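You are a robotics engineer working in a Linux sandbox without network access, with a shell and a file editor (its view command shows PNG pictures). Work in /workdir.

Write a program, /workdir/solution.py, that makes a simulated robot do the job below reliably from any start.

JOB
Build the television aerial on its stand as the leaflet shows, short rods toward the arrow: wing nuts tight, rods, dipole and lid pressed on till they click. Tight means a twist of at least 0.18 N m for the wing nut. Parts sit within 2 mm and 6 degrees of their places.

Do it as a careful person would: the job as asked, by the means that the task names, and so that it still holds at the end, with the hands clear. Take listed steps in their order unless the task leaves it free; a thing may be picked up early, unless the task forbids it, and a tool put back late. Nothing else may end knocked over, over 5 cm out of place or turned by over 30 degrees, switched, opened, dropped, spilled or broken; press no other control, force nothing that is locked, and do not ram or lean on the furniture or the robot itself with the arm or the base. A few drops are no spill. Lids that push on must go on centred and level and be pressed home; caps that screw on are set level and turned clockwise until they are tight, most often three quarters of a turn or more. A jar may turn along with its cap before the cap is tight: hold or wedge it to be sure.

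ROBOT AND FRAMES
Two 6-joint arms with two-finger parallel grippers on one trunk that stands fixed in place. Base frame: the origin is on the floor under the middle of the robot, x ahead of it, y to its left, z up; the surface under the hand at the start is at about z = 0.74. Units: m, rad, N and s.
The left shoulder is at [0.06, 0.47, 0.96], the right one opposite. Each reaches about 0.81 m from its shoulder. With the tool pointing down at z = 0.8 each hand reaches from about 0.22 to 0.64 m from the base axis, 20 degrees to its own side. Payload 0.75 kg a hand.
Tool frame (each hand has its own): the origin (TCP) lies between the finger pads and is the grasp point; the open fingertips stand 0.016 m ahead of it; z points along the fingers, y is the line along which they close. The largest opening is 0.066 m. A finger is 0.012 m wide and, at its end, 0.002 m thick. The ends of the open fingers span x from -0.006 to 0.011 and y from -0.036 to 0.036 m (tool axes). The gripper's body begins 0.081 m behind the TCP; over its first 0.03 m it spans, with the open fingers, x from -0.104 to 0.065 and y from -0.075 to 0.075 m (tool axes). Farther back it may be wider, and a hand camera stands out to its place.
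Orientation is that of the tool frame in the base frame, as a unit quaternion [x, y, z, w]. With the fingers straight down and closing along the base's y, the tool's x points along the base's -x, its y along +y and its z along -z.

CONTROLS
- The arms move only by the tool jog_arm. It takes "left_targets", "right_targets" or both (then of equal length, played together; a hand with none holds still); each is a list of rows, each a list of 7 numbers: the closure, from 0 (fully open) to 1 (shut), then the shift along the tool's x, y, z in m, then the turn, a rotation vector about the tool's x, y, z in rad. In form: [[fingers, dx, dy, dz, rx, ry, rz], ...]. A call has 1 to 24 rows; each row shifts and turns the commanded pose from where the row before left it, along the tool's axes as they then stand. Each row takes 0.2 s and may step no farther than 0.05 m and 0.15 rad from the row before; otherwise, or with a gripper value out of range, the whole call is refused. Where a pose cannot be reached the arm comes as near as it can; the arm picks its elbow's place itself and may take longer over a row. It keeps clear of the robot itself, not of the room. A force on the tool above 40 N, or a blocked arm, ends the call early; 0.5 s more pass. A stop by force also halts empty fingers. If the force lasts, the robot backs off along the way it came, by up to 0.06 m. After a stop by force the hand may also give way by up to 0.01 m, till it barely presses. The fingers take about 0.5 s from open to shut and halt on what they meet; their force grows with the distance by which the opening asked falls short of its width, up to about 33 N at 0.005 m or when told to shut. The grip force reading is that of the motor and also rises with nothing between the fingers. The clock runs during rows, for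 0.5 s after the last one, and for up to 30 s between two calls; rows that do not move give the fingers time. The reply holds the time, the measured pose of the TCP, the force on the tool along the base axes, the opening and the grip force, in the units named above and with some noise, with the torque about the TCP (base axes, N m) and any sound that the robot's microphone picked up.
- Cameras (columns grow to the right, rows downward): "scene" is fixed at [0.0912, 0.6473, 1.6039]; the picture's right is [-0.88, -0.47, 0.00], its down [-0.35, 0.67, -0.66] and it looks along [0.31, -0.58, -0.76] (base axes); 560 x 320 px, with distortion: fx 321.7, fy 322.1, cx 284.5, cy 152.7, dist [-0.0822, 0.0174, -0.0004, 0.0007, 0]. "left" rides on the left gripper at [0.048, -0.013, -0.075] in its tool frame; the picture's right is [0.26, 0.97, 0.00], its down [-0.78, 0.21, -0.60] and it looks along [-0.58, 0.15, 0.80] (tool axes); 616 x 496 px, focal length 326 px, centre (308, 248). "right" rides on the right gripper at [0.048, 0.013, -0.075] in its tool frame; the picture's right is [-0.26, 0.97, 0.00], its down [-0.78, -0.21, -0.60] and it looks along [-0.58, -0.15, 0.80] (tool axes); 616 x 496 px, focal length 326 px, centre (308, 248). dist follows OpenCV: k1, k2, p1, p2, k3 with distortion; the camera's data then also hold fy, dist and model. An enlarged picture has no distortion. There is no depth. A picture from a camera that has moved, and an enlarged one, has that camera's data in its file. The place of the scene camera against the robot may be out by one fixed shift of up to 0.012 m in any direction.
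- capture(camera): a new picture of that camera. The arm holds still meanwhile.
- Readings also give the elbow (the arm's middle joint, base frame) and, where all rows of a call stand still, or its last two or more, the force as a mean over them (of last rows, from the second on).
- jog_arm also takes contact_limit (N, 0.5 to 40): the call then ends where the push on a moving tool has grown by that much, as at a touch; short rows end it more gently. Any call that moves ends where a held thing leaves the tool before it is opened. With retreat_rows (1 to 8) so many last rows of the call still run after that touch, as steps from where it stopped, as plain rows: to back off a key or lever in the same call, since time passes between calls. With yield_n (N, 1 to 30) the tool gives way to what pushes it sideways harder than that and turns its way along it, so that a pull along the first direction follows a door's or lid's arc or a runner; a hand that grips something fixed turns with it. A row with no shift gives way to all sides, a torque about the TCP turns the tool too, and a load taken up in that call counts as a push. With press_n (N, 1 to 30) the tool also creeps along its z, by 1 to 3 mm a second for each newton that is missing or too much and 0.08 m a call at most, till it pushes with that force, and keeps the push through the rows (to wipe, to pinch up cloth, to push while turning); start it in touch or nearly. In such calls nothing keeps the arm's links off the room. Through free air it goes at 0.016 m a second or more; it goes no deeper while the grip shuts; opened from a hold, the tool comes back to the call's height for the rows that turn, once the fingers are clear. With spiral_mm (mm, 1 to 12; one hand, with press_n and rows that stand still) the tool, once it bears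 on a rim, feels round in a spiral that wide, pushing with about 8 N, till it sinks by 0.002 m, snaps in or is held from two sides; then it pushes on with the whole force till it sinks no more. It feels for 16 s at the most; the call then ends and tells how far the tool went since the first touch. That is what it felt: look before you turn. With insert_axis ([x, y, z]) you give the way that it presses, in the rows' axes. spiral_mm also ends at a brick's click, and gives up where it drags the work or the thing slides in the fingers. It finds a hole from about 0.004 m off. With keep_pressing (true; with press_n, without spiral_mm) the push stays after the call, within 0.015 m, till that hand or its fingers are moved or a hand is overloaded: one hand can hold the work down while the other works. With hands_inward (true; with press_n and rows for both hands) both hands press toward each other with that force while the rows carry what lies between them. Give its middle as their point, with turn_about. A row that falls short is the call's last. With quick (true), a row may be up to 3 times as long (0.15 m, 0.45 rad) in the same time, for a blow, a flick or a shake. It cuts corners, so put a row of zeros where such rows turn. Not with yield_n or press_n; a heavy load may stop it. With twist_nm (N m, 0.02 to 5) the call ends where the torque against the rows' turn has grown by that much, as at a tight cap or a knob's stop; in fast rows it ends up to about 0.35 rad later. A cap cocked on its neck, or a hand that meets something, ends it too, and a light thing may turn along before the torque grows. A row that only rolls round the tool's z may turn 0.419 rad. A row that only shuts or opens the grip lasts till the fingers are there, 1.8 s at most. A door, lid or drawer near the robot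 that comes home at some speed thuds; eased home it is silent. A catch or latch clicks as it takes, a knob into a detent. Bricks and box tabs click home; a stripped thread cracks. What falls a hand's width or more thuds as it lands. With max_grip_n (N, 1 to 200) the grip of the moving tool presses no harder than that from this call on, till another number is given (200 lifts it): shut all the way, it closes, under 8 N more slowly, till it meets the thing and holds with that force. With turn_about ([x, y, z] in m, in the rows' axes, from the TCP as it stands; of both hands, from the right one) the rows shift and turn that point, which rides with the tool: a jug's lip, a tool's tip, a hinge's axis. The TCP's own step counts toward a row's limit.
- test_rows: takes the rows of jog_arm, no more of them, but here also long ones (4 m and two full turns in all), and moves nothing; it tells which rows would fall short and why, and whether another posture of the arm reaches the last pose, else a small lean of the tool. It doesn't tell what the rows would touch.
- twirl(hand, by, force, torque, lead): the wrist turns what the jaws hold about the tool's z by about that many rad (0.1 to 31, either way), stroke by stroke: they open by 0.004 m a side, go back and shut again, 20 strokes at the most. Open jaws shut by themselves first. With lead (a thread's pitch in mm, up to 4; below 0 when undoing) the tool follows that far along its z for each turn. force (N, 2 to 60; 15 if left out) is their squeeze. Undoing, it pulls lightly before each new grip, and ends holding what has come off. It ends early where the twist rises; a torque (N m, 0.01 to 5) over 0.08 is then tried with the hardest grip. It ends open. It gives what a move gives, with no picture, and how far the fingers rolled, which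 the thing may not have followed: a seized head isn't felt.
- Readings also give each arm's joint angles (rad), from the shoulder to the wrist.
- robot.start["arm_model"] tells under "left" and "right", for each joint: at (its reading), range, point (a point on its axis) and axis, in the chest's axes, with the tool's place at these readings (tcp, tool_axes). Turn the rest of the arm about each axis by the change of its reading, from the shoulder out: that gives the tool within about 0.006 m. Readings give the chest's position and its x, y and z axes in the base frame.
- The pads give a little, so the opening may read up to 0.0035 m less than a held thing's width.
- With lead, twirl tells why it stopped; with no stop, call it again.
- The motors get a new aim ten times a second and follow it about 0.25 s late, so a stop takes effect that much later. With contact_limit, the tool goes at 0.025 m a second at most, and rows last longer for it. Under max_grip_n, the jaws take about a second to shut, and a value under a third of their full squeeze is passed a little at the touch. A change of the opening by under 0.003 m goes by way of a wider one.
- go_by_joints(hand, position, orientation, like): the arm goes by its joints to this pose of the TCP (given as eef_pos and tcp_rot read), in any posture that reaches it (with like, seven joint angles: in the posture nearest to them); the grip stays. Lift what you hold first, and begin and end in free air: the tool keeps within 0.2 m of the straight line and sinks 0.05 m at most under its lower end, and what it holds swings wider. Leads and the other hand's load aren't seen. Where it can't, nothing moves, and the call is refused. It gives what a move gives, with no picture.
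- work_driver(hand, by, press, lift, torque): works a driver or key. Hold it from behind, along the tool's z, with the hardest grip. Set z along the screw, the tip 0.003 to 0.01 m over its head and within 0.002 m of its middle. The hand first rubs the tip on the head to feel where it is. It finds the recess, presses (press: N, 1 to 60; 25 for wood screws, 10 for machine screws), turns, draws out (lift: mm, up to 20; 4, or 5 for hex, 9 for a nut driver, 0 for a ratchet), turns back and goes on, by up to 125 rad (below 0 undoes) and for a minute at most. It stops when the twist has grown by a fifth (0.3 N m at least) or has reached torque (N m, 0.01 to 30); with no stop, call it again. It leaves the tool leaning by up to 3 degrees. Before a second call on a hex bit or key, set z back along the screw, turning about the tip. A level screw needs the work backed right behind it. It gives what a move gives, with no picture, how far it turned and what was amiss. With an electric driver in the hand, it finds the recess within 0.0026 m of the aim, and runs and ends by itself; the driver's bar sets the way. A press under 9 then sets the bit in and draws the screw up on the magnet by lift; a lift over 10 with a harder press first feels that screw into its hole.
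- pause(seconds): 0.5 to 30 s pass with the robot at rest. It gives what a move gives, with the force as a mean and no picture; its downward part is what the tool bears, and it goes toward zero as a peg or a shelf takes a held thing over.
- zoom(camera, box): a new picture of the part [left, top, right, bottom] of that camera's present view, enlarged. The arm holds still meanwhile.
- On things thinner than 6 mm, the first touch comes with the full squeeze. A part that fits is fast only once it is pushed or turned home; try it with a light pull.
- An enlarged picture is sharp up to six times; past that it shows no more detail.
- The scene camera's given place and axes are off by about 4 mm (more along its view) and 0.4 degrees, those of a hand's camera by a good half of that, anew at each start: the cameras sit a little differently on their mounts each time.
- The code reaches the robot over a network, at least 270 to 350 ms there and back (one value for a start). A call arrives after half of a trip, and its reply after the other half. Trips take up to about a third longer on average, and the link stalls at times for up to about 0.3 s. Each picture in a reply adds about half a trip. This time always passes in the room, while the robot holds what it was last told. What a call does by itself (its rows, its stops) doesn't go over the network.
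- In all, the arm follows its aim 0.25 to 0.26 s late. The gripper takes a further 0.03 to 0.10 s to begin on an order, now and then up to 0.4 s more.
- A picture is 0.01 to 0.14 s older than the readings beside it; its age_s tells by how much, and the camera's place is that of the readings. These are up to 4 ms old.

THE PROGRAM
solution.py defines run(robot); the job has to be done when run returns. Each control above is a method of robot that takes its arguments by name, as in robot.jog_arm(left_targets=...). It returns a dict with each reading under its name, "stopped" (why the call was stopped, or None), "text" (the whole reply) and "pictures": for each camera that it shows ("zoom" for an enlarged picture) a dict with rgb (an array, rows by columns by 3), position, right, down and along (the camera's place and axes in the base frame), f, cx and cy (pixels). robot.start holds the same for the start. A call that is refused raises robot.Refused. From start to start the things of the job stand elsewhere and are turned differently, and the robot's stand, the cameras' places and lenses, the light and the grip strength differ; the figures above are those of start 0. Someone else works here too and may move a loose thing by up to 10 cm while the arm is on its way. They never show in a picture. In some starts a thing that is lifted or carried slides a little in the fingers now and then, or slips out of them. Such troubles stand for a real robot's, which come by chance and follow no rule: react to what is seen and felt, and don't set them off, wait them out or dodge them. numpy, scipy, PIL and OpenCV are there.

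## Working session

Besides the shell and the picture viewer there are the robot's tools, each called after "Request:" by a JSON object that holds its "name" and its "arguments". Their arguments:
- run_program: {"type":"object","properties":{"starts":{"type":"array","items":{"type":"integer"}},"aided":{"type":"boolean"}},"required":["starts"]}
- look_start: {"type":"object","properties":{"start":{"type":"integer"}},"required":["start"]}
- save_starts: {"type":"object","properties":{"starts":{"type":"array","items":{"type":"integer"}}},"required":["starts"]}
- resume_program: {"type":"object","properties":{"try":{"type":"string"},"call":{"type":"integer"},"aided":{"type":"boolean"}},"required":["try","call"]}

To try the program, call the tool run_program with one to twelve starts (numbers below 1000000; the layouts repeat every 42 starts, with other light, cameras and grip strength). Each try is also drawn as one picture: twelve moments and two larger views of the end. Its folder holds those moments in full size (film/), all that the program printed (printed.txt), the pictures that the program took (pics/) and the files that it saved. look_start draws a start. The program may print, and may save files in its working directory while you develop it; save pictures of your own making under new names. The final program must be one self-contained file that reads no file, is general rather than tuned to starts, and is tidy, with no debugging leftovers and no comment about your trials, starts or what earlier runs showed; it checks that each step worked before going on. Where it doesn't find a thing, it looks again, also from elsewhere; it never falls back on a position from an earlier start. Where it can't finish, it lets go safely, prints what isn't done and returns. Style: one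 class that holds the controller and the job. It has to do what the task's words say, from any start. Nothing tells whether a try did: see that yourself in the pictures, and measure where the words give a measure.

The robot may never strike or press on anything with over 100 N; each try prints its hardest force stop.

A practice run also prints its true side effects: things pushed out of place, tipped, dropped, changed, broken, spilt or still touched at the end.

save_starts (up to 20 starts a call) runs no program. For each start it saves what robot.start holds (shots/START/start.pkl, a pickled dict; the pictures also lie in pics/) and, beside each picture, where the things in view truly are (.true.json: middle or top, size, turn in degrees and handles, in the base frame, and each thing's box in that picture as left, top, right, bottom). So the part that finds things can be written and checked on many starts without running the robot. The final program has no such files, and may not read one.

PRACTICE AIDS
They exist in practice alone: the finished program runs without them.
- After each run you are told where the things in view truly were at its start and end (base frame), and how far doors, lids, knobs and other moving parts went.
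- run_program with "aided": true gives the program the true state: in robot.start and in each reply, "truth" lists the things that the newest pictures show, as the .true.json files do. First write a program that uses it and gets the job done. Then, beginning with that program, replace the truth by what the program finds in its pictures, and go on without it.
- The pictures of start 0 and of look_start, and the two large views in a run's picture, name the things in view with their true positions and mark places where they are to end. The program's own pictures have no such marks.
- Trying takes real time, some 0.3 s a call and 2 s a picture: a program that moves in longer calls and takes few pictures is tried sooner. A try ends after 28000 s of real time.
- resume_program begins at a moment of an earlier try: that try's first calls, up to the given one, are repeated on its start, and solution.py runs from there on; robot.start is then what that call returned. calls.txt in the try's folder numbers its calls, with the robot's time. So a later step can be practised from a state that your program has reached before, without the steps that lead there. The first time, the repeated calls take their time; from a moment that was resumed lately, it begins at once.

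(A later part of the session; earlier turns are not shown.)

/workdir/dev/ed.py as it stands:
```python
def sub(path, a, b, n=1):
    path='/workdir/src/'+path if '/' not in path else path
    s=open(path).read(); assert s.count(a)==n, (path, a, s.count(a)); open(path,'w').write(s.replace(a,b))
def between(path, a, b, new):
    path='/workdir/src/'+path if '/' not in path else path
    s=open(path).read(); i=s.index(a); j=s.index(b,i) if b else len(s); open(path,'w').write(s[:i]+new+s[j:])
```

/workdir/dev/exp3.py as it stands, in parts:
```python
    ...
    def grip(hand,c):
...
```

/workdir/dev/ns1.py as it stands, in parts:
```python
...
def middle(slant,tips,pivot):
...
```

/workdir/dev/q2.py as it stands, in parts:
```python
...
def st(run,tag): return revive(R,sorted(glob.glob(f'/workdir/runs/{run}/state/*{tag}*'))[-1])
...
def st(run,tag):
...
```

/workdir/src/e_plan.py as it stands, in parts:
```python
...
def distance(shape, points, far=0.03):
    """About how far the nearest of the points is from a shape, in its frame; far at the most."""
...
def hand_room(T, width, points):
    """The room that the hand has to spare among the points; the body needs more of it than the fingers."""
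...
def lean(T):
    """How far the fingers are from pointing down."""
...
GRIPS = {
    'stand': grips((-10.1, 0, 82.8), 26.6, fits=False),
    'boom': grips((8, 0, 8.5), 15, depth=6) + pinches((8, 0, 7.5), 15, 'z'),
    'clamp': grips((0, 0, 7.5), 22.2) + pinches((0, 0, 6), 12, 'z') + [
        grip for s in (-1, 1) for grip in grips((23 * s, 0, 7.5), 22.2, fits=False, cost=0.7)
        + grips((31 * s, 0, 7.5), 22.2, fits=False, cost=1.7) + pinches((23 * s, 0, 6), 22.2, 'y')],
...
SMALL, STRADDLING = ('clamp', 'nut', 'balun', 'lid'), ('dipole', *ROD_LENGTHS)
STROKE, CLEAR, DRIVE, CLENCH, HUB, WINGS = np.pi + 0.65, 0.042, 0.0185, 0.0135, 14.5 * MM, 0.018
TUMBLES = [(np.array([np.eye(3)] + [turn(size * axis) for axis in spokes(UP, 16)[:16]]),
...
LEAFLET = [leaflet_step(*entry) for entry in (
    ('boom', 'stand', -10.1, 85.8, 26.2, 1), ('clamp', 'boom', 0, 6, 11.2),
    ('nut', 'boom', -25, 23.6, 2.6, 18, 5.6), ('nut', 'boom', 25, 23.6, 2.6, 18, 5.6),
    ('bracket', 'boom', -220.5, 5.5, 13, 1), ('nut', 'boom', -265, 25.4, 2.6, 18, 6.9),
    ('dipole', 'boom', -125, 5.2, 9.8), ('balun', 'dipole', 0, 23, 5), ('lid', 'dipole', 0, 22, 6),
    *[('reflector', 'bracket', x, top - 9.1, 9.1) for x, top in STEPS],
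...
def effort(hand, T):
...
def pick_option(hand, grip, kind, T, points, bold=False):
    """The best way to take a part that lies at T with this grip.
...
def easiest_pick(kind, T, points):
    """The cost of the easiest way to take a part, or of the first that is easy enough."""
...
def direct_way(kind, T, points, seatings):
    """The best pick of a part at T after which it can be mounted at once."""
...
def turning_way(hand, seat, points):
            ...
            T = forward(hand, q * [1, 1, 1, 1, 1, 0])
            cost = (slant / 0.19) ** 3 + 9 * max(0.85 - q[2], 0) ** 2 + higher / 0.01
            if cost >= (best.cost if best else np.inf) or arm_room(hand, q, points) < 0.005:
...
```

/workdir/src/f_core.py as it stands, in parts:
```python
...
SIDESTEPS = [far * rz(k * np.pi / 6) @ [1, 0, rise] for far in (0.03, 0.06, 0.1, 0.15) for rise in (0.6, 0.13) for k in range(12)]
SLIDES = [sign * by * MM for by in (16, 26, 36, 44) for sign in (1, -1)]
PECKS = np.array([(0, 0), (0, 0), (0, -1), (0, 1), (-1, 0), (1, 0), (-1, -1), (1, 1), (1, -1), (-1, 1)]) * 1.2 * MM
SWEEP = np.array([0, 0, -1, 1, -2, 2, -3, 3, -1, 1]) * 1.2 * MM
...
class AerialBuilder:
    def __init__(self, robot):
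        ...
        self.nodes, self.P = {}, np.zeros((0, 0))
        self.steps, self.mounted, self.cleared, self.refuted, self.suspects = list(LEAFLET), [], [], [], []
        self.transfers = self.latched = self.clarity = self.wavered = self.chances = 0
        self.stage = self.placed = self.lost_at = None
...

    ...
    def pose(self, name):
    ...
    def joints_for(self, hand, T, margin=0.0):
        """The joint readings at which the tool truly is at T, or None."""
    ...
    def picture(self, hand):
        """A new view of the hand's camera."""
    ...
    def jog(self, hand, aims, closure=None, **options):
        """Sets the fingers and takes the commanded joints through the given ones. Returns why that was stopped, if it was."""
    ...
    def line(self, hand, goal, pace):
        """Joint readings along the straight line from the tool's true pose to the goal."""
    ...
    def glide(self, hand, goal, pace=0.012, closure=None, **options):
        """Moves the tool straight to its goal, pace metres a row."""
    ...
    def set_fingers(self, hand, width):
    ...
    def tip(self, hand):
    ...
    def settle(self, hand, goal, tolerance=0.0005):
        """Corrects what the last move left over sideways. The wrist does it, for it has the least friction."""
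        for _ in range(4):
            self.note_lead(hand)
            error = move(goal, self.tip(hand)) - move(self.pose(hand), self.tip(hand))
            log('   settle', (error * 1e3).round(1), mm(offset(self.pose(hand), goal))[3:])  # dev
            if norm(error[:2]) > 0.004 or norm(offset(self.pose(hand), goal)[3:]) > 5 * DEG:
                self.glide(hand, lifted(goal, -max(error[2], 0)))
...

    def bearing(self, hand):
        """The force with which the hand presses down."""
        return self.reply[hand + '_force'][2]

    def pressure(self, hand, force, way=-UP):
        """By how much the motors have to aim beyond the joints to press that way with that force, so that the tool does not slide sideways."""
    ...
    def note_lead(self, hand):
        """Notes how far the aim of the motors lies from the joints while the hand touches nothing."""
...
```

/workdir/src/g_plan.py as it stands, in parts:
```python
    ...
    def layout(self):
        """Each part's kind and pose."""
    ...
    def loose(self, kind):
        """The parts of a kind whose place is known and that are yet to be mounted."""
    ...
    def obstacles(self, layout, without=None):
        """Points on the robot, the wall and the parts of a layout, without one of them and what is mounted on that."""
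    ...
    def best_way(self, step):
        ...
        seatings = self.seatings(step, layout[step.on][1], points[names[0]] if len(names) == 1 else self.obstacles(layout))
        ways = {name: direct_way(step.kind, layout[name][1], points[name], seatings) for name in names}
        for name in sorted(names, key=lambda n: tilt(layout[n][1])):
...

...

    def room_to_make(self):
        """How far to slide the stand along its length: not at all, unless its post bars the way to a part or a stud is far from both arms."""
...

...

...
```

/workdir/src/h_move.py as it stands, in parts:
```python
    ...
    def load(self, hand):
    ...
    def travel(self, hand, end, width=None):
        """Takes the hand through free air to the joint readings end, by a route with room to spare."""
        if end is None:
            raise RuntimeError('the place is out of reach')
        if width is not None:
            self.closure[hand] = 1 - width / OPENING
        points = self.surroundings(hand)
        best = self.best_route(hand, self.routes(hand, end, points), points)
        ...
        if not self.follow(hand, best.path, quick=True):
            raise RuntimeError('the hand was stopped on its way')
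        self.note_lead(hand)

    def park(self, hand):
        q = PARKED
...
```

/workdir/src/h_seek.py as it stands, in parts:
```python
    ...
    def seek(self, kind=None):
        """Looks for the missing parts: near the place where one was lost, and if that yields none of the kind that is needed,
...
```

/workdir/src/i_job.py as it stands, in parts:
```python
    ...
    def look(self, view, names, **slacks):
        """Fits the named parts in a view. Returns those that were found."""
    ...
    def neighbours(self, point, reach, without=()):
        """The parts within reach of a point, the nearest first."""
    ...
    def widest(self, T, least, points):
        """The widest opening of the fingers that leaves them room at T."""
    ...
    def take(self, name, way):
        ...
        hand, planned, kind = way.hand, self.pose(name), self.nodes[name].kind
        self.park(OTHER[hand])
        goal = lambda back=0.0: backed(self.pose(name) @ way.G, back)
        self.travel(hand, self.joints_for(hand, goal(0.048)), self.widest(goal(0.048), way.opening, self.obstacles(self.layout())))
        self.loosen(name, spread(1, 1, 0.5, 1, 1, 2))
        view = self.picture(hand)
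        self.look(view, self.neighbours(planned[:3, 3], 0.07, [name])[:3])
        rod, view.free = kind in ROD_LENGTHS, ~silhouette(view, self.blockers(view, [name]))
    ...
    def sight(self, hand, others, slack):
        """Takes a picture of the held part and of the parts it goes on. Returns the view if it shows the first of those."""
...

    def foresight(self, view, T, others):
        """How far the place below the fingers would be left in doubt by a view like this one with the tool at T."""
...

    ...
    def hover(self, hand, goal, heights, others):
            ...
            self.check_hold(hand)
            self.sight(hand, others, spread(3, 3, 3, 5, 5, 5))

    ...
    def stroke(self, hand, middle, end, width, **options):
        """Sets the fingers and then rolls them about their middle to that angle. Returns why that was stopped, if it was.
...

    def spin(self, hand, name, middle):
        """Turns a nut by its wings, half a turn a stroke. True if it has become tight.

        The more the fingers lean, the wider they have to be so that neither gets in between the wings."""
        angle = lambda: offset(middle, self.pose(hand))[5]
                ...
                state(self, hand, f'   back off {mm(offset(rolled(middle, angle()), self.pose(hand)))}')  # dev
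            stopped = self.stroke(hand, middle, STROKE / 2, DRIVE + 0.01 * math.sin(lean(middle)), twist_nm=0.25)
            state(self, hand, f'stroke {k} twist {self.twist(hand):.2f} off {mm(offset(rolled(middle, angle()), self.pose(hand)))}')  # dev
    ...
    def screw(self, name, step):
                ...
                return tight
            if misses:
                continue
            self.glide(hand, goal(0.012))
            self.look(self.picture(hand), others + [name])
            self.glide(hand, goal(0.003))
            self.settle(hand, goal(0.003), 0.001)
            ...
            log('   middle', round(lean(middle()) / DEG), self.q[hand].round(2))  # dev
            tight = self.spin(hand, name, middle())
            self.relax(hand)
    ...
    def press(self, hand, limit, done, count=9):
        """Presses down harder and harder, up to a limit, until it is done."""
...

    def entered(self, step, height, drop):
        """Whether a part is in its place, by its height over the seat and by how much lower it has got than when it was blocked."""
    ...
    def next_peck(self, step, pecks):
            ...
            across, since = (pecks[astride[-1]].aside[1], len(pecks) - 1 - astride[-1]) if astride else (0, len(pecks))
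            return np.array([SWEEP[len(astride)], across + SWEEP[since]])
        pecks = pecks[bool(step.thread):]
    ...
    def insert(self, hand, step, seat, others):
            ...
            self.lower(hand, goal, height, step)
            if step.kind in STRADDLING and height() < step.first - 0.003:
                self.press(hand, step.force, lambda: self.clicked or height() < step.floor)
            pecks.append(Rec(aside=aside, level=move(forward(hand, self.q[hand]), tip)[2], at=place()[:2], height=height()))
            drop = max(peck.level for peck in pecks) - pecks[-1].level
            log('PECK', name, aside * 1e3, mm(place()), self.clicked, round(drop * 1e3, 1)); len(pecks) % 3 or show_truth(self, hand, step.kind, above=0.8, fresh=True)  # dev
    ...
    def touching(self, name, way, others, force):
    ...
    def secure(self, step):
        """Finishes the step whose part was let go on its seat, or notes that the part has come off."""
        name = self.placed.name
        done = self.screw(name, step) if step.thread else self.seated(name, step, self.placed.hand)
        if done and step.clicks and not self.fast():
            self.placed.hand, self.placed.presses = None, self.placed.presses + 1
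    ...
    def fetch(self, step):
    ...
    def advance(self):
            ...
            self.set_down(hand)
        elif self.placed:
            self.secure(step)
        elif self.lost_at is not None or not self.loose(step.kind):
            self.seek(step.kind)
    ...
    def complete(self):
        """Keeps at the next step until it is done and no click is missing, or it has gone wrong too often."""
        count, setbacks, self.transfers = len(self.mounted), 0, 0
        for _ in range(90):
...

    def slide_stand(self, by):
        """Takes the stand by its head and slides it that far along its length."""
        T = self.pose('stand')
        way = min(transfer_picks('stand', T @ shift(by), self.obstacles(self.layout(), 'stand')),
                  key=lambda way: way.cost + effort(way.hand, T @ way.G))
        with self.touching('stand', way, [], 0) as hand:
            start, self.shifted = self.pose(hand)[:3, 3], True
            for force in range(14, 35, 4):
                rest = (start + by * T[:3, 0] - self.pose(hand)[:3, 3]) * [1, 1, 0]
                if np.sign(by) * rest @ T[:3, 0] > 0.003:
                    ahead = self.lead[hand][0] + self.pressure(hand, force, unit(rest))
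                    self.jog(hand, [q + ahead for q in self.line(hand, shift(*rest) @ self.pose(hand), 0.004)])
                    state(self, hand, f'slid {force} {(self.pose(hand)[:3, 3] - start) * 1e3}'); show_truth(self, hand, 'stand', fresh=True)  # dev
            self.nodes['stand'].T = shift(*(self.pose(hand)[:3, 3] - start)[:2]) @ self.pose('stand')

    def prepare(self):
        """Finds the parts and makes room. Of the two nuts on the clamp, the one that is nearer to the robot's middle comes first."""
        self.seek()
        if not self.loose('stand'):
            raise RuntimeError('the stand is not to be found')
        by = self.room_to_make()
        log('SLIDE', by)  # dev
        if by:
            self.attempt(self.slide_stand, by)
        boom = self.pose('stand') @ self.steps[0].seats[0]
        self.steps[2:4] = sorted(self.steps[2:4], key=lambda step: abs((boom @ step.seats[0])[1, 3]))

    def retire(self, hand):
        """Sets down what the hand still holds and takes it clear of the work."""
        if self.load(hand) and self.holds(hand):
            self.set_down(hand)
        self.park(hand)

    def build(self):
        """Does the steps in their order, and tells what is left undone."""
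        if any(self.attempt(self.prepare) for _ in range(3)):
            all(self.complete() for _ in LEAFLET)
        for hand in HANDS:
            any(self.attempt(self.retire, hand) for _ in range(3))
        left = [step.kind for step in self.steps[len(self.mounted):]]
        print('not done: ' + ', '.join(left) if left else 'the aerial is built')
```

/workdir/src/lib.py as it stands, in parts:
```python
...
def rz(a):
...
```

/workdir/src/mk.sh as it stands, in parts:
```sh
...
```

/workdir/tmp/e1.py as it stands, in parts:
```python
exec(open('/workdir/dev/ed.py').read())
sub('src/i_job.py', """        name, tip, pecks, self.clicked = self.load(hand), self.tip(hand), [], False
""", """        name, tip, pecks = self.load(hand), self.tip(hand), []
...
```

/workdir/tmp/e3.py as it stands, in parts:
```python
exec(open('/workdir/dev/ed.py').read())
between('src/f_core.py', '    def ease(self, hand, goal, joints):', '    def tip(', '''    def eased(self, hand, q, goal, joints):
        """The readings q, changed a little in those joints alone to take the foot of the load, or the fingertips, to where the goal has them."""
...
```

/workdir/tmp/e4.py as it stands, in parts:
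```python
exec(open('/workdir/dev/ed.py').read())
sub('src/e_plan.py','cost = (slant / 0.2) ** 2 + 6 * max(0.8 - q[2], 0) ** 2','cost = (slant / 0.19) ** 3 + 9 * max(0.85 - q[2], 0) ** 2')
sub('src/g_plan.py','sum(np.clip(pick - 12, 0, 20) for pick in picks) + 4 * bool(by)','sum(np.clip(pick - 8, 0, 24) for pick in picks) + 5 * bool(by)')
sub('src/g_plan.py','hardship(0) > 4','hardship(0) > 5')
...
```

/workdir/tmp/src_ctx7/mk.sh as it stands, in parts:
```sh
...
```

```bash
cd /workdir; cat src/z_dev.py | head -80; grep -n "def find_stand" -A32 src/h_seek.py
```

```text
# ================= development only
import pickle, os, json, time, sys, traceback
np.set_printoptions(precision=2, suppress=True, linewidth=200)
KINDS = {'aerial stand': 'stand', 'aerial boom': 'boom', 'boom clamp': 'clamp', 'reflector bracket': 'bracket', 'balun board': 'balun', 'wing nut': 'nut',
         'folded dipole': 'dipole', 'dipole lid': 'lid', 'reflector rod': 'reflector', 'long director rod': 'red', 'medium director rod': 'yellow', 'short director rod': 'green'}
def log(*a):
    with open('log.txt', 'a') as f: print(f'[{Spy.count}]', *a, file=f)
def mm(x): return (np.array(x) / [MM, MM, MM, DEG, DEG, DEG]).round(1)
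def brief(T): return f'{(T[:3,3]*1e3).round(1)} yaw {heading(T)/DEG:.1f} up {(T[:3,2]/DEG).round(1)[:2]}'
class Spy:
    count = 0; limit = 1e9
    def __init__(s, robot): s.r = robot; s.start = robot.start; s.Refused = robot.Refused
    def __getattr__(s, name):
        f = getattr(s.r, name)
        def g(**k):
            r = f(**k); Spy.count += 1
            if r.get('time_s', 0) > Spy.limit: raise SystemExit('time limit')
            extra = [l for l in r['text'].split('\n') if not l.startswith(('time_s', 'left_', 'right_', 'chest', 'truth', 'left joints', 'right joints', 'stops so far'))] if name not in ('capture', 'zoom') else [l for l in r['text'].split('\n') if 'heard' in l]
            if r.get('stopped') or extra: log('   reply', name, r.get('stopped'), [e for e in extra if e])
            with open('trace.txt', 'a') as t: print(Spy.count, name, {a: (len(v) if 'targets' in a else v) for a, v in k.items() if a not in ('like', 'position', 'orientation')}, r.get('time_s'), *[r.get(h + x) for h in HANDS if h in str(k) for x in ('_eef_pos', '_joint angles', '_force', '_ft_torque', '_gripper_width')], file=t)
            if 'truth' in r: Spy.truth = r['truth']
            return r
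        return g
def overlay(view, items):
    im = ((view.rgb[..., ::-1] / 255.) ** 0.7 * 255).astype(np.uint8).copy() if not hasattr(view, 'im') else view.im
    for shape, C, bl, col in items:
        s = samples(view, shape, C, bl, 500)
        if len(s.p):
            for x, y in np.rint(image_edges(view, C, s)[0]).astype(int): im[y, x] = col
    view.im = im
    return im
def trace_fit(self, view, name, found, good, wide, shape):
    if not hasattr(view, 'n'):
        view.n = Spy.count; os.makedirs('fit', exist_ok=True)
    if good or not name.startswith('nut'):
        C = found.C if found else inv(self.pose(view.camera)) @ self.pose(name.strip('+'))
        cv2.imwrite(f'fit/{view.n:04d}.jpg', overlay(view, [(shape, C, self.blockers(view, self.mounted if '+' in name else [name]), ((255, 0, 255) if wide else (255, 255, 0) if '+' in name else (0, 255, 255)) if good else (0, 0, 255))]), [1, 93])
    log('  wide' if wide else '  fit', name, 'none' if not found else f'{"ok" if good else "BAD"} score {found.score:.2f} odd {found.odd:.1f} share {found.share:.2f} away {mm(found.away)}')
AerialBuilder.trace_fit = trace_fit
def checkpoint(self, tag):
    os.makedirs('state', exist_ok=True)
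    d = {k: v for k, v in vars(self).items() if k != 'robot'}; d['_start'] = self.robot.start; d['_count'] = Spy.count
    pickle.dump(d, open(f'state/{Spy.count:04d}_{tag}.pkl', 'wb')); log('CHECKPOINT', tag, 't', self.reply['time_s'], 'cpu', round(time.process_time()), 'wall', time.strftime('%H:%M:%S'))
AerialBuilder.checkpoint = checkpoint
def revive(robot, path):
    d = pickle.load(open(path, 'rb')); b = AerialBuilder.__new__(AerialBuilder)
    spy = Spy(robot); spy.start = d.pop('_start'); Spy.count = d.pop('_count'); vars(b).update(d); b.robot = spy
    return b
def begin(robot):
    if robot.start.get('time_s', 1) > 0 or 'left_eef_pos' not in robot.start:
        paths = open('/workdir/src/resume.txt').read().strip().split('\n')
        gap = lambda p: abs(pickle.load(open(p, 'rb'))['reply']['time_s'] - robot.start.get('time_s', 0))
        return revive(robot, min(paths, key=gap))
    return AerialBuilder(Spy(robot))
def true_pose(t):
    kind = KINDS[t['name']]; c = SHAPES[kind].corners; mid = (c.min(0) + c.max(0)) / 2
    if kind == 'balun': mid[2] = 0.01
    return kind, frame(rz(t['yaw'] * DEG), t['centre']) @ shift(*-mid)
def from_truth(self, things):
    n = {}
    for t in things:
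        kind, T = true_pose(t); n[kind] = n.get(kind, 0) + 1
        self.add(f'{kind} {n[kind]}' if kind in ('nut', *ROD_LENGTHS) else kind, None, T, spread(1, 1, 0.5, 0.2, 0.2, 0.6), kind=kind)
def show_truth(self, hand, *kinds, above=0., fresh=False):
    if 'truth' not in self.robot.start: return
    r = self.robot.capture(camera='scene') if fresh else {'truth': Spy.truth}
    for t in ([] if 'truth' not in r else r['truth']['things'] if isinstance(r['truth'], dict) else r['truth']):
        if KINDS.get(t['name']) in kinds and t['centre'][2] > above: log('   TRUTH', {k: v for k, v in t.items() if k not in ('box', 'size')})

def state(b, hand, tag=''):
    r = b.reply
    log(tag, 'F', r[hand + '_force'], 'M', r[hand + '_ft_torque'], 'w', r[hand + '_gripper_width'], r[hand + '_gripper_force'], 'lag', ((b.q[hand] - b.aim[hand]) * 1e3).round(0), 'tool', (b.pose(hand)[:3, 3] * 1e3).round(1))

def dump_views(self, views):
    pickle.dump(dict(shots=[dict(rgb=v.rgb, f=v.f, c=v.c, hand=v.hand, q=v.q, width=v.width, close=v.close, truth=[]) for v in views], start=self.robot.start), open('survey.pkl', 'wb'))
AerialBuilder.dump_views = dump_views
207:    def find_stand(self):
208-        """Looks for the stand after it has been pushed out of its place."""
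209-        views = []
210-        self.loosen('stand', 8 * SLIDING)
211-        for _ in range(2):
212-            self.look_down(views, self.pose('stand')[:3, 3], 0.33)
213-        if not [view for view in views if self.locate_work(view, spread(25, 25, 0.1, 0.03, 0.03, 6))]:
214-            raise RuntimeError('the stand is not to be found')
215-        self.shifted = False
216-
217-    def find_mat(self, views):
218-        """Finds the mat as the rectangle of its size that holds the most blue, and lines the views up on its outline."""
219-        grid = np.stack(np.meshgrid(np.arange(0, 1, 0.005), np.arange(-0.8, 0.9, 0.005), [MAT], indexing='ij'), -1)[:, :, 0]
220-        votes, counts = np.zeros((2, *grid.shape[:2]), np.float32)
221-        for view in views:
222-            uv, free = project(view, move(inv(self.pose(view.camera)), grid)).astype(np.float32), ~silhouette(view, view.fingers, 4)
223-            votes += cv2.remap((2 * colour_map(view, 'blue') - 1) * free, uv, None, cv2.INTER_NEAREST)
224-            counts += cv2.remap(free.astype(np.float32), uv, None, cv2.INTER_NEAREST)
225-        score = cv2.blur(votes / (counts + 0.1), tuple(int(v) for v in np.rint(MAT_SIZE[::-1] / 0.005)), borderType=cv2.BORDER_CONSTANT)
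226-        self.add('mat', None, shift(*grid[np.unravel_index(score.argmax(), score.shape)]), spread(25, 25, 0.3, 0.03, 0.03, 0.5))
227-        for view in views:
228-            C, J = self.relative('mat', view.camera)
229-            cover, plain = J @ self.P @ J.T + np.diag(MAT_NOISE ** 2), mat_view(view, C)
230-            found = plain and search(plain, MAT_SHAPE, C, cover, view.fingers)
231-            if found and found.score > 0.4 and found.odd < 30:
232-                self.absorb(J, cover, found, MAT_NOISE)
233-            log('mat', view.camera, found and (round(found.score, 2), round(found.odd)))  # dev
```

```bash
cd /workdir; sed -n 1620,1712p runs/041_start23/log.txt | grep -E "balun|in hand" | cut -c1-170; echo; grep -h "aerial stand" runs/041_start26/log.txt | cut -c1-150 | uniq -f1 | head -8
python3 - <<'E'
import re,glob,numpy as np,ast
out=[]
for d in sorted(glob.glob('/workdir/runs/041_start*')):
    tr={}
    for l in open(d+'/trace.txt'):
        m=re.findall(r'\[([-\d., ]+)\]',l.split('}',1)[1])
        if len(m)>=3: tr[int(l.split()[0])]=float(m[2].split(',')[2])
    for l in open(d+'/log.txt'):
        if '   settle' in l:
            n=int(l[1:l.index(']')])
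            while n not in tr: n-=1
            out.append((tr[n],d[-7:],n))
f=np.array([o[0] for o in out]); print(len(f),np.percentile(f,[0,1,50,99,99.9,100])); print(sorted(out)[-12:])
E
```

```text
[732]   fit balun ok score 0.49 odd 8.0 share 1.00 away [-3.2 -0.8 -3.2  3.   2.9  0.4]
[732]   wide balun ok score 0.52 odd 1.0 share 1.00 away [-3.3 -0.8 -3.4  3.2  2.9  0.5]
[732]    likeness balun (0.49, 1.0)
[732] take balun left change [-2.5 -0.5 -0.9  1.1  1.2  0.6] opening 0.03 lean 15 False
[734]   fit balun ok score 0.51 odd 2.2 share 1.00 away [-0.6  0.2 -0.2  0.7 -0.1 -0.1]
[734]   wide balun ok score 0.52 odd 0.2 share 1.00 away [-0.6  0.2 -0.3  1.6  0.  -0.2]
[739]   wide balun ok score 0.51 odd 0.3 share 0.80 away [ 0.2 -1.5  0.2 -1.4  1.8  0.6]
[739]   fit balun ok score 0.51 odd 2.5 share 0.80 away [ 0.2 -1.5  0.2 -1.5  1.7  0.5]
[739]   wide balun ok score 0.51 odd 0.3 share 0.80 away [ 0.2 -1.5  0.2 -1.4  1.8  0.6]
[739]    in hand 2 deeper 1.0
[739] mount balun left cost 0.2 ['dipole', 'boom']
[742]   wide balun ok score 0.58 odd 0.1 share 0.80 away [ 0.  -0.2 -0.2  2.4 -0.  -0.4]
[742]   fit balun ok score 0.52 odd 2.2 share 0.80 away [ 0.  -0.2  0.1  0.3 -0.  -0.2]
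[742]   wide balun ok score 0.58 odd 0.1 share 0.80 away [ 0.  -0.2 -0.2  2.4 -0.  -0.4]
[745]   wide balun ok score 0.62 odd 2.9 share 0.75 away [ 0.2 -0.5  4.4  3.6  2.5 -0.3]
[745]   fit balun ok score 0.47 odd 9.4 share 0.80 away [ 0.2 -0.4  0.4 -0.2 -0.1  0. ]
[745]   wide balun ok score 0.62 odd 2.9 share 0.75 away [ 0.2 -0.5  4.4  3.6  2.5 -0.3]
[745]    doubt [0.2 0.2 0.3 0.4 0.5 0.3] lean 16 room 0.00021089194896356696 in hand [ 0.6 -2.7  5.3  2.3  4.3 -0.1]
[745] CHECKPOINT hover balun t 1489.5 cpu 90 wall 13:48:08
[745]    in hand 5 deeper 6.3
[745] SETBACK RuntimeError('the balun sits badly in the fingers') 
[746]    TRUTH {'name': 'balun board', 'centre': [0.538, 0.144, 0.883], 'yaw': 87.0, 'tilt': 3, 'foot_top_z': [0.872, 0.894]}
[751]   wide balun ok score 0.50 odd 0.8 share 0.80 away [ 0.1  0.4 -4.4 -3.5 -2.5  0.4]
[751]   fit balun ok score 0.36 odd 6.6 share 0.75 away [-0.2  0.7 -0.3  1.7  0.3  0.2]
[751]   wide balun ok score 0.50 odd 0.8 share 0.80 away [ 0.1  0.4 -4.4 -3.5 -2.5  0.4]
[751] SET DOWN balun True False [315.6  84.  749.1] yaw 179.6 up [0. 0.] lean 15
[760]   spot [310.  72.] view 1 0.69 ['balun 0.60 t3']
[760]   fit balun ok score 0.44 odd 0.3 share 1.00 away [ 0.   0.6 -2.3  2.1 -2.7  0.1]
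[760]   fit balun ok score 0.49 odd 0.2 share 1.00 away [ 0.4 -0.1 -0.1 -0.  -0.2  0.1]
[760] accepted balun 0.6 [315.4  85.  743.7] yaw -0.4 up [-1.  -3.7] 1 low 741
[760] WAY balun left 0.5 direct (0, 0)
[763]   fit balun ok score 0.52 odd 10.2 share 1.00 away [-1.3  1.8  2.1  0.2  3.5 -0.2]
[763]   wide balun ok score 0.53 odd 0.7 share 1.00 away [-1.3  1.8  2.4  0.5  4.3 -0.2]
[763]    likeness balun (0.52, 1.0)
[763] take balun left change [-1.   1.1  4.  -2.3  1.9 -0.1] opening 0.03 lean 15 False
[765]   fit balun ok score 0.47 odd 1.9 share 1.00 away [-0.2  0.6 -0.1  0.7  0.1 -0.1]
[765]   wide balun ok score 0.50 odd 0.2 share 1.00 away [-0.2  0.7 -0.4  1.3  0.3 -0.1]
[771]   wide balun ok score 0.49 odd 0.3 share 0.81 away [ 0.4 -1.6  0.4  0.   1.4  1.5]
[771]   fit balun ok score 0.49 odd 2.9 share 0.80 away [ 0.4 -1.6  0.5 -1.   1.3  1.5]
[771]   wide balun ok score 0.49 odd 0.3 share 0.81 away [ 0.4 -1.6  0.4  0.   1.4  1.5]
[771]    in hand 2 deeper 1.0
[771] mount balun left cost 0.2 ['dipole', 'boom']
[774]   wide balun ok score 0.53 odd 0.0 share 0.81 away [ 0.1 -0.2  0.5 -1.1 -0.  -0.5]
[774]   fit balun ok score 0.52 odd 1.3 share 0.81 away [ 0.  -0.2  0.2 -0.7  0.  -0.2]
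[774]   wide balun ok score 0.53 odd 0.0 share 0.81 away [ 0.1 -0.2  0.5 -1.1 -0.  -0.5]
[777]   wide balun ok score 0.64 odd 4.0 share 0.75 away [ 0.1 -0.1  5.1  4.4  3.3 -0.1]
[777]   fit balun ok score 0.56 odd 4.8 share 0.81 away [ 0.2 -0.2  0.4 -0.7 -0.1 -0. ]
[777]   wide balun ok score 0.64 odd 4.0 share 0.75 away [ 0.1 -0.1  5.1  4.4  3.3 -0.1]
[777]    doubt [0.2 0.2 0.3 0.4 0.5 0.3] lean 15 room 0.0003237879301199954 in hand [ 0.6 -3.3  6.1  2.5  4.6  1. ]
[777] CHECKPOINT hover balun t 1551.5 cpu 93 wall 13:49:40
[777]    in hand 5 deeper 7.3
[777] SETBACK RuntimeError('the balun sits badly in the fingers') 
[778]    TRUTH {'name': 'balun board', 'centre': [0.539, 0.144, 0.882], 'yaw': -94.0, 'tilt': 4, 'foot_top_z': [0.871, 0.893]}

[223]    TRUTH {'name': 'aerial stand', 'centre': [0.51, 0.067, 0.803], 'yaw': -90.0, 'tilt': 0, 'foot_top_z': [0.747, 0.859]}
[261]    TRUTH {'name': 'aerial stand', 'centre': [0.532, 0.045, 0.803], 'yaw': -89.0, 'tilt': 0, 'foot_top_z': [0.747, 0.859]}
[288]    TRUTH {'name': 'aerial stand', 'centre': [0.551, 0.025, 0.803], 'yaw': -89.0, 'tilt': 0, 'foot_top_z': [0.747, 0.859]}
[519]    TRUTH {'name': 'aerial stand', 'centre': [0.552, 0.025, 0.803], 'yaw': -89.0, 'tilt': 0, 'foot_top_z': [0.747, 0.859]}
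[651]    TRUTH {'name': 'aerial stand', 'centre': [0.551, 0.025, 0.803], 'yaw': -89.0, 'tilt': 0, 'foot_top_z': [0.747, 0.859]}
[745]    TRUTH {'name': 'aerial stand', 'centre': [0.552, 0.025, 0.803], 'yaw': -89.0, 'tilt': 0, 'foot_top_z': [0.747, 0.859]}
[840]    TRUTH {'name': 'aerial stand', 'centre': [0.552, 0.024, 0.803], 'yaw': -89.0, 'tilt': 0, 'foot_top_z': [0.747, 0.859]}
[873]    TRUTH {'name': 'aerial stand', 'centre': [0.553, 0.025, 0.803], 'yaw': -89.0, 'tilt': 0, 'foot_top_z': [0.747, 0.859]}
2407 [-4.6    -3.1     0.3     2.994   8.5354 23.    ]
[(3.7, 'start26', 110), (4.0, 'start27', 749), (4.3, 'start24', 501), (4.3, 'start29', 307), (4.5, 'start23', 446), (4.6, 'start10', 1054), (4.6, 'start31', 332), (6.0, 'start29', 416), (6.1, 'start29', 420), (10.2, 'start27', 849), (16.0, 'start27', 846), (23.0, 'start27', 847)]
```

```bash
cd /workdir; cp -r src tmp/src_041; cat > tmp/ed1.py <<'E'
exec(open('/workdir/dev/ed.py').read())
J, G, H, F, P = 'src/i_job.py', 'src/g_plan.py', 'src/h_move.py', 'src/f_core.py', 'src/e_plan.py'
# 1 screwing
sub(J, '''    def spin(self, hand, name, middle):
        """Turns a nut by its wings, half a turn a stroke. True if it has become tight.

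        The more the fingers lean, the wider they have to be so that neither gets in between the wings."""''',
'''    def spin(self, hand, name, middle, height):
        """Turns a nut that is so high above its seat by its wings, half a turn a stroke. True if it has become tight."""''')
sub(J, "DRIVE + 0.01 * math.sin(lean(middle)), twist_nm=0.25)", "DRIVE if height - k * PITCH / 2 > 0.003 else FINISH, twist_nm=0.25)")
sub(J, "self.spin(hand, name, middle())", "self.spin(hand, name, middle(), height)")
sub(P, "STROKE, CLEAR, DRIVE, CLENCH, HUB, WINGS = np.pi + 0.65, 0.042, 0.0185, 0.0135, 14.5 * MM, 0.018",
       "STROKE, CLEAR, DRIVE, FINISH, CLENCH = np.pi + 0.65, 0.042, 0.0185, 0.0165, 0.0135\nHUB, WINGS, PITCH, TUBE = 14.5 * MM, 18 * MM, 1 * MM, 9.7 * MM")
sub(P, "9 * max(0.85 - q[2], 0) ** 2", "25 * max(0.85 - q[2], 0) ** 2")
sub(J, '''            if misses:
                continue
''', '''            if misses:
                continue
            if norm(seat() - planned) > 0.012:
                raise RuntimeError('the stand has given way')
''')
# 3 travel, touching, settle
sub(H, '''        """Takes the hand through free air to the joint readings end, by a route with room to spare."""''',
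 '''        """Takes the hand through free air to the joint readings end, by a route with room to spare.

        The fingers narrow to a width as it sets out, or widen to it when it is there."""''')
sub(H, '''        if width is not None:
            self.closure[hand] = 1 - width / OPENING
''', '''        closure = self.closure[hand] if width is None else 1 - width / OPENING
        self.closure[hand] = max(closure, self.closure[hand])
''')
sub(H, '''            raise RuntimeError('the hand was stopped on its way')
''', '''            raise RuntimeError('the hand was stopped on its way')
        if closure < self.closure[hand]:
            self.set_fingers(hand, width)
''')
sub(J, '''        self.park(OTHER[hand])
        self.travel(hand, self.joints_for(hand, goal(0.035)), self.widest(goal(0.035), way.opening, self.obstacles(self.layout())))
        self.look(self.picture(hand), others + [name])
        self.set_fingers(hand, way.opening)
        self.glide(hand, goal(0.008))
''', '''        points, backs = self.obstacles(self.layout()), [back for back in (0.035, 0.05, 0.065) if self.joints_for(hand, goal(back)) is not None]
        back = max(backs, key=lambda back: min(hand_room(goal(back), 0, points), 0.008), default=0.035)
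        self.park(OTHER[hand])
        self.travel(hand, self.joints_for(hand, goal(back)), self.widest(goal(back), way.opening, points))
        self.look(self.picture(hand), others + [name])
        self.glide(hand, goal(back), closure=1 - way.opening / OPENING)
        self.glide(hand, goal(0.008))
''')
sub(F, '''        for _ in range(4):
            self.note_lead(hand)
''', '''        for _ in range(4):
            if self.bearing(hand) > 10:
                raise RuntimeError('the hand has met something')
            self.note_lead(hand)
''')
# 4 rods
sub(J, '''            if step.kind in STRADDLING and height() < step.first - 0.003:
                self.press(hand, step.force, lambda: self.clicked or height() < step.floor)
''', '''            if step.kind in STRADDLING and height() < step.first - 0.003:
                self.swept += 1
                self.snap(hand, step, height)
''')
sub(J, '''    def entered(self, step, height, drop):''', '''    def snap(self, hand, step, height):
        """Presses a held part that is astride till it clicks; a rod harder once its pin is in. One that is held by its tube would only tip."""
        if self.grip[hand].width > TUBE:
            self.press(hand, step.force, lambda: self.clicked or height() < step.floor)
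            if step.kind in ROD_LENGTHS and height() < 0.002:
                self.press(hand, 18, lambda: self.clicked or height() < step.floor - 0.003)

    def entered(self, step, height, drop):''')
sub(J, "SWEEP[len(astride)], across", "SWEEP[self.swept % len(SWEEP)], across")
sub(J, "count, setbacks, self.transfers = len(self.mounted), 0, 0", "count, setbacks, self.transfers, self.swept = len(self.mounted), 0, 0, 0")
sub(F, "self.transfers = self.latched = self.clarity = self.wavered = self.chances = 0", "self.transfers = self.latched = self.clarity = self.wavered = self.chances = self.swept = 0")
# 5 balun
sub(J, "self.sight(hand, others, spread(3, 3, 3, 5, 5, 5))", "self.sight_closely(hand, others)", 2)
sub(J, '''    def foresight(self, view, T, others):''', '''    def sight_closely(self, hand, others):
        """Looks again from just above the place. There the edges of its pocket are easily taken for the balun's."""
        self.sight(hand, others, spread(3, 3, 3, 5, 5, 5) / (4 if self.load(hand) == 'balun' else 1))

    def foresight(self, view, T, others):''')
# 2 sliding
s = open(G).read()
s = s[:s.index("    def room_to_make(self):")] + '''    def work(self, by=(0, 0, 0)):
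        """The layout of the stand and of what is on it, if it were slid so far."""
        names = ['stand', *self.mounted] + ([self.placed.name] if self.placed else [])
        return {name: (self.nodes[name].kind, shift(*by) @ self.pose(name)) for name in names}

    def reaches(self, by=(0, 0, 0)):
        """How far the place of each step would then be from the nearer shoulder."""
        poses, found = {'stand': shift(*by) @ self.pose('stand')}, []
        for step in self.steps:
            poses[step.kind] = poses[step.on] @ step.seats[0]
            found.append(min(norm((poses[step.kind][:3, 3] - SHOULDER[hand])[:2]) for hand in HANDS))
        return found

    def overreach(self, by):
        """How hard the steps that are left would be for their distance, the next one above all. The stand should end about where it stood."""
        now, *later = [max(far - 0.598, 0) / 0.002 if step.thread else max(far - 0.652, 0) / 0.003
                       for step, far in list(zip(self.steps, self.reaches(by)))[len(self.mounted):]]
        return now + sum(min(cost, 6) + 0.15 * cost for cost in later) + np.interp(norm(sum(self.slides, by)), (0.044, 0.049), (0, 7))

    def barred(self, name, by):
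        """How much harder it would be to take a part for the stand and what is on it."""
        kind, T = self.layout()[name]
        cost = min(easiest_pick(kind, T, self.obstacles(self.work(by))), 32)
        return max(cost - max(easiest_pick(kind, T, self.obstacles({})), 8), 0) if cost > 8 else 0

    def slides_freely(self, by):
        """Whether the stand stays on the mat and meets nothing on its way."""
        work = self.work()
        points = self.obstacles({name: entry for name, entry in self.layout().items() if name not in work})
        rooms = np.array([[distance(SHAPES[kind], move(inv(T), points)) for kind, T in self.work(share * by).values()]
                          for share in np.linspace(0, 1.1, int(norm(by) / 0.008) + 2)])
        extents = [np.abs(move(inv(self.pose('mat')) @ self.work(b)['stand'][1], SHAPES['stand'].corners)[:, :2]).max(0) for b in (0 * by, by)]
        return (rooms >= np.minimum(rooms[0] - 0.0005, 0.003)).all() and (extents[1] <= np.maximum(extents[0], MAT_SIZE / 2)).all()

    def room_to_make(self):
        """How far to slide the stand: not at all, unless it bars the way to a part or a place on it is far from both arms."""
        stay, work, T = np.zeros(3), self.work(), self.pose('stand')
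        near = [name for name in self.neighbours(T[:3, 3], 0.15) if name not in work]
        best, least = None, self.overreach(stay) + sum(self.barred(name, stay) for name in near)
        options = [(4.5 + norm(by) / 0.04 + self.overreach(by), by) for by in SLIDES @ rz(heading(T)).T]
        for cost, by in sorted(options, key=lambda option: option[0]):
            if cost < least and self.slides_freely(by):
                for name in near:
                    cost += self.barred(name, by) if cost < least else 0
                if cost < least:
                    best, least = by, cost
        return best
'''
open(G, 'w').write(s)
sub(F, "SLIDES = [sign * by * MM for by in (16, 26, 36, 44) for sign in (1, -1)]",
       "SLIDES = np.array([rz(slant * DEG) @ [sign * by * MM, 0, 0] for by in (20, 32, 44, 60, 80) for slant in (0, 22, -22, 45, -45) for sign in (1, -1)])")
sub(F, "self.steps, self.mounted, self.cleared, self.refuted, self.suspects = list(LEAFLET), [], [], [], []",
       "self.steps, self.mounted, self.cleared, self.refuted, self.suspects, self.slides = list(LEAFLET), [], [], [], [], []")
s = open(J).read()
a, b = s.index("    def slide_stand(self, by):"), s.index("    def retire(self, hand):")
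s = s[:a] + '''    def slide_stand(self, by):
        """Takes the stand by its head, or by what lies on that, and slides it so far. An arm is strongest along its length."""
        name = ['stand', *self.mounted][min(len(self.mounted), 2)]
        T, points = self.pose(name), self.obstacles(self.layout(), name)
        self.slides.append(np.zeros(3))
        ways = [pick_option(hand, grip, name, T, points) for hand in HANDS for grip in GRIPS[name] if grip.fits or name == 'stand']
        across = {hand: abs(np.cross(unit(by), unit((T[:3, 3] - SHOULDER[hand]) * [1, 1, 0]))[2]) for hand in HANDS}
        way = min(filter(None, ways), key=lambda way: way.cost + effort(way.hand, shift(*by) @ T @ way.G) + 8 * across[way.hand] ** 4, default=None)
        log('SLIDE', by * 1e3, name, way and (way.hand, round(way.cost, 1), round(across[way.hand], 2)), np.round(self.reaches()[2:4], 3))  # dev
        if way is None:
            raise RuntimeError('there is no way to take hold of the stand')
        with self.touching(name, way, [], 0) as hand:
            start, self.shifted = self.pose(hand)[:3, 3], True
            for force in range(14, 35, 4):
                rest = by - self.slides[-1]
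                if rest @ unit(by) > 0.003:
                    ahead = self.lead[hand][0] + self.pressure(hand, force, unit(rest))
                    self.jog(hand, [q + ahead for q in self.line(hand, shift(*rest) @ self.pose(hand), 0.004)])
                    gone = (self.pose(hand)[:3, 3] - start) * [1, 1, 0]
                    self.nodes['stand'].T, self.slides[-1] = shift(*gone - self.slides[-1]) @ self.pose('stand'), gone
                    state(self, hand, f'slid {force} {gone * 1e3}'); show_truth(self, hand, 'stand', fresh=True)  # dev

    def make_room(self):
        """Slides the stand if that helps, but not from under a part that is not fast yet, unless that is a nut that would not get tight."""
        by = self.room_to_make() if len(self.slides) < 8 and (not self.placed or (self.step().thread and self.placed.tries)) else None
        if by is not None:
            self.attempt(self.slide_stand, by)
        return by is not None

    def prepare(self):
        """Finds the parts and makes room. Of the two nuts on the clamp, the farther comes first, unless it is too far for now."""
        self.seek()
        if not self.loose('stand'):
            raise RuntimeError('the stand is not to be found')
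        self.make_room()
        first, second = (far if far > 0.608 else -far for far in self.reaches()[2:4])
        if second < first:
            self.steps[2:4] = self.steps[3], self.steps[2]

''' + s[b:]
open(J, 'w').write(s)
sub(J, '''        elif self.placed:
            self.secure(step)
''', '''        elif self.make_room():
            pass
        elif self.placed:
            self.secure(step)
''')
s = open(J).read().replace('presses', 'tries'); open(J, 'w').write(s.replace('the hand tries', 'the hand presses'))
sub(J, '''        name = self.placed.name
        done = self.screw''', '''        name = self.placed.name
        self.placed.tries += bool(step.thread)
        done = self.screw''')
sub(G, '''        ways = {name: direct_way(''', '''        if not seatings:
            raise RuntimeError(f'the place for the {step.kind} is out of reach')
        ways = {name: direct_way(''')
E
python3 tmp/ed1.py && grep -n "tries" src/i_job.py | cut -c1-150; diff <(cat tmp/src_041/i_job.py) src/i_job.py | grep -c .; cat dev/plan.py; sed -n 150,206p src/h_seek.py
```

```text
235:            fits.append((self.match(view, name, tries=0), T))
238:        return offset(seat, self.nodes[name].T)[2] if found and self.locate(view, name, tries=0) else None
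366:        """Brings a part that hovers over its seat down on it. Where it is blocked, it tries the places round about.
425:        self.placed, self.nodes[name].seat = Rec(name=name, hand=hand, tries=0), seat
498:        self.placed.tries += bool(step.thread)
501:            self.placed.hand, self.placed.tries = None, self.placed.tries + 1
504:            if not done and self.placed.tries < (5 if name == 'dipole' else 2):
522:            self.placed, self.clicked = Rec(name=self.mounted.pop(index), hand=None, tries=0), True
623:        by = self.room_to_make() if len(self.slides) < 8 and (not self.placed or (self.step().thread and self.placed.tries)) else None
139
exec(open('/workdir/dev/q2.py').read())
def draw(b,pts,extra=[],f='/workdir/tmp/a.png'):
    im=np.full((600,1400,3),255,np.uint8)
    P=lambda p:(int(700-p[1]*1000),int(770-p[0]*1000))
    c=move(b.pose('mat'),np.array([(x,y,0) for x,y in ((-.18,-.45),(.18,-.45),(.18,.45),(-.18,.45))]))
    cv2.polylines(im,[np.array([P(p) for p in c])],True,(255,0,0))
    for p in pts: cv2.circle(im,P(p),1,(0,0,0) if p[2]<0.8 else (0,160,0))
    for p in extra: cv2.circle(im,P(p),2,(0,0,255))
    cv2.imwrite(f,im)
                    else:
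                        failures += 1
                        spot.rank += 4 * max(best.evidence, 0) if best else 0
                        left.append(spot)
            left += spots
        return sorted(left, key=lambda spot: -spot.rank)

    def lacking(self):
        return [name for kind in MARKS for name in self.missing(kind)]

    def look_down(self, views, point, reach, hands=None):
        """Adds to the views one of a point from about that far, from a side that it has not been seen from."""
        cameras = [self.pose(view.camera) for view in views]
        avoid = [T[:3, 2] for T in cameras if norm(T[:3, 3] + reach * T[:3, 2] - point) < 0.09]
        for hand in hands or HANDS[::1 if point[1] > 0 else -1]:
            if not self.load(hand):
                self.park(OTHER[hand])
                lookout = self.lookout(hand, point, reach, avoid)
                if lookout:
                    self.travel(hand, lookout.q, OPENING)
                    views.append(self.keep(self.picture(hand), len(views), reach < 0.26))
                    return

    def survey(self, views):
        for hand in HANDS:
            for x, y in SURVEY:
                self.look_down(views, np.array([x, y * SIDE[hand], MAT]), 0.34, [hand])

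    def examine(self, views, spots, count):
        """Takes a close look at the most promising of the spots, until nothing is missing."""
        seen = []
        for spot in spots:
            if len(seen) < count and any(map(self.missing, spot.kinds)) and all(norm(spot.place - place) > 0.05 for place in seen):
                seen.append(spot.place)
                before = len(views)
                for _ in range(2):
                    self.look_down(views, spot.place, 0.2)
                self.recognise(views, 3, views[before:])

    def seek(self, kind=None):
        """Looks for the missing parts: near the place where one was lost, and if that yields none of the kind that is needed,
        all over the table and once more from other sides."""
        views, place, self.lost_at = [], self.lost_at, None
        if place is not None:
            for _ in range(2):
                self.look_down(views, np.append(place[:2], MAT), 0.3)
            self.examine(views, self.recognise(views, 6), 2)
        for _ in range(2):
            if self.lacking() and not (kind and self.loose(kind)):
                self.survey(views)
                if not self.layout():
                    self.find_mat(views)
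                self.dump_views(views)  # dev
                self.examine(views, self.recognise(views, 10), 8)
        if kind and not self.loose(kind):
            raise RuntimeError(f'no {kind} is to be found')
```

```bash
cd /workdir; cat > tmp/ed2.py <<'E'
exec(open('/workdir/dev/ed.py').read())
J='src/i_job.py'
sub(J, '''        elif self.make_room():
            pass
        elif self.placed:
            self.secure(step)
        elif self.lost_at is not None or not self.loose(step.kind):
            self.seek(step.kind)
        else:
            self.fetch(step)
''', '''        elif not self.placed and (self.lost_at is not None or not self.loose(step.kind)):
            self.seek(step.kind)
        elif not self.make_room():
            (self.secure if self.placed else self.fetch)(step)
''')
E
python3 tmp/ed2.py; ./src/mk.sh t12.py; cat dev/q2.py; cd tmp; cat > t_slide.py <<'E'
exec(open('/workdir/dev/plan.py').read())
import sys,time
def show(run,tag):
    b=st(run,tag); b.slides=[]; b.swept=0
    if b.placed: b.placed.tries=1
    t=time.time(); by=b.room_to_make(); r=b.reaches()
    print(run,tag,len(b.mounted),'reach',np.round(r[2:4],3),round(max(r[4:]),3),'->',None if by is None else ((by*1e3).round(),np.round(b.reaches(by)[2:4],3)),round(time.time()-t,1),'s',flush=True)
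    return b,by
for k in sys.argv[1:]:
    show('041_start'+k,'survey')
E
(python3 t_slide.py 23 24 25 26 27 28 &  python3 t_slide.py 29 30 31 32 33 10; wait)
```

```text
exec(open('/workdir/dev/q1.py').read().split("if __name__")[0])
def st(run,tag): return revive(R,sorted(glob.glob(f'/workdir/runs/{run}/state/*{tag}*'))[-1])
_st=st
def st(run,tag):
    b=_st(run,tag)
    for k,v in dict(lead=dict.fromkeys(HANDS,(-SAG,np.zeros(6))),refuted=[],suspects=[],latched=0,wavered=0,chances=0).items():
        if not hasattr(b,k): setattr(b,k,v)
    b.steps=[Rec(**{**vars(next(l for l in LEAFLET if l.kind==s.kind)),**vars(s)}) for s in b.steps]
    return b
041_start23 survey 0 reach [0.64 0.61] 0.607 -> (array([-31.,  31.,   0.]), array([0.6 , 0.57])) 1.5 s
041_start24 survey 0 reach [0.63 0.59] 0.649 -> (array([-23.,  23.,   0.]), array([0.6 , 0.56])) 0.0 s
041_start25 survey 0 reach [0.62 0.59] 0.653 -> (array([-23.,  23.,   0.]), array([0.59, 0.56])) 0.4 s
041_start26 survey 0 reach [0.61 0.58] 0.643 -> (array([-0., 20.,  0.]), array([0.6 , 0.57])) 1.6 s
041_start27 survey 0 reach [0.58 0.55] 0.613 -> None 0.0 s
041_start28 survey 0 reach [0.66 0.66] 0.638 -> (array([-21., -39.,   0.]), array([0.62, 0.66])) 0.0 s
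041_start29 survey 0 reach [0.64 0.61] 0.671 -> (array([-22., -23.,   0.]), array([0.64, 0.61])) 5.9 s
041_start30 survey 0 reach [0.54 0.51] 0.611 -> None 0.0 s
041_start31 survey 0 reach [0.59 0.55] 0.619 -> None 0.5 s
041_start32 survey 0 reach [0.63 0.61] 0.605 -> (array([-22., -38.,   0.]), array([0.58, 0.61])) 0.0 s
041_start33 survey 0 reach [0.62 0.59] 0.645 -> (array([  0., -44.,   0.]), array([0.59, 0.56])) 0.3 s
041_start10 survey 0 reach [0.63 0.6 ] 0.634 -> (array([-16.,  41.,   0.]), array([0.59, 0.56])) 1.7 s
```

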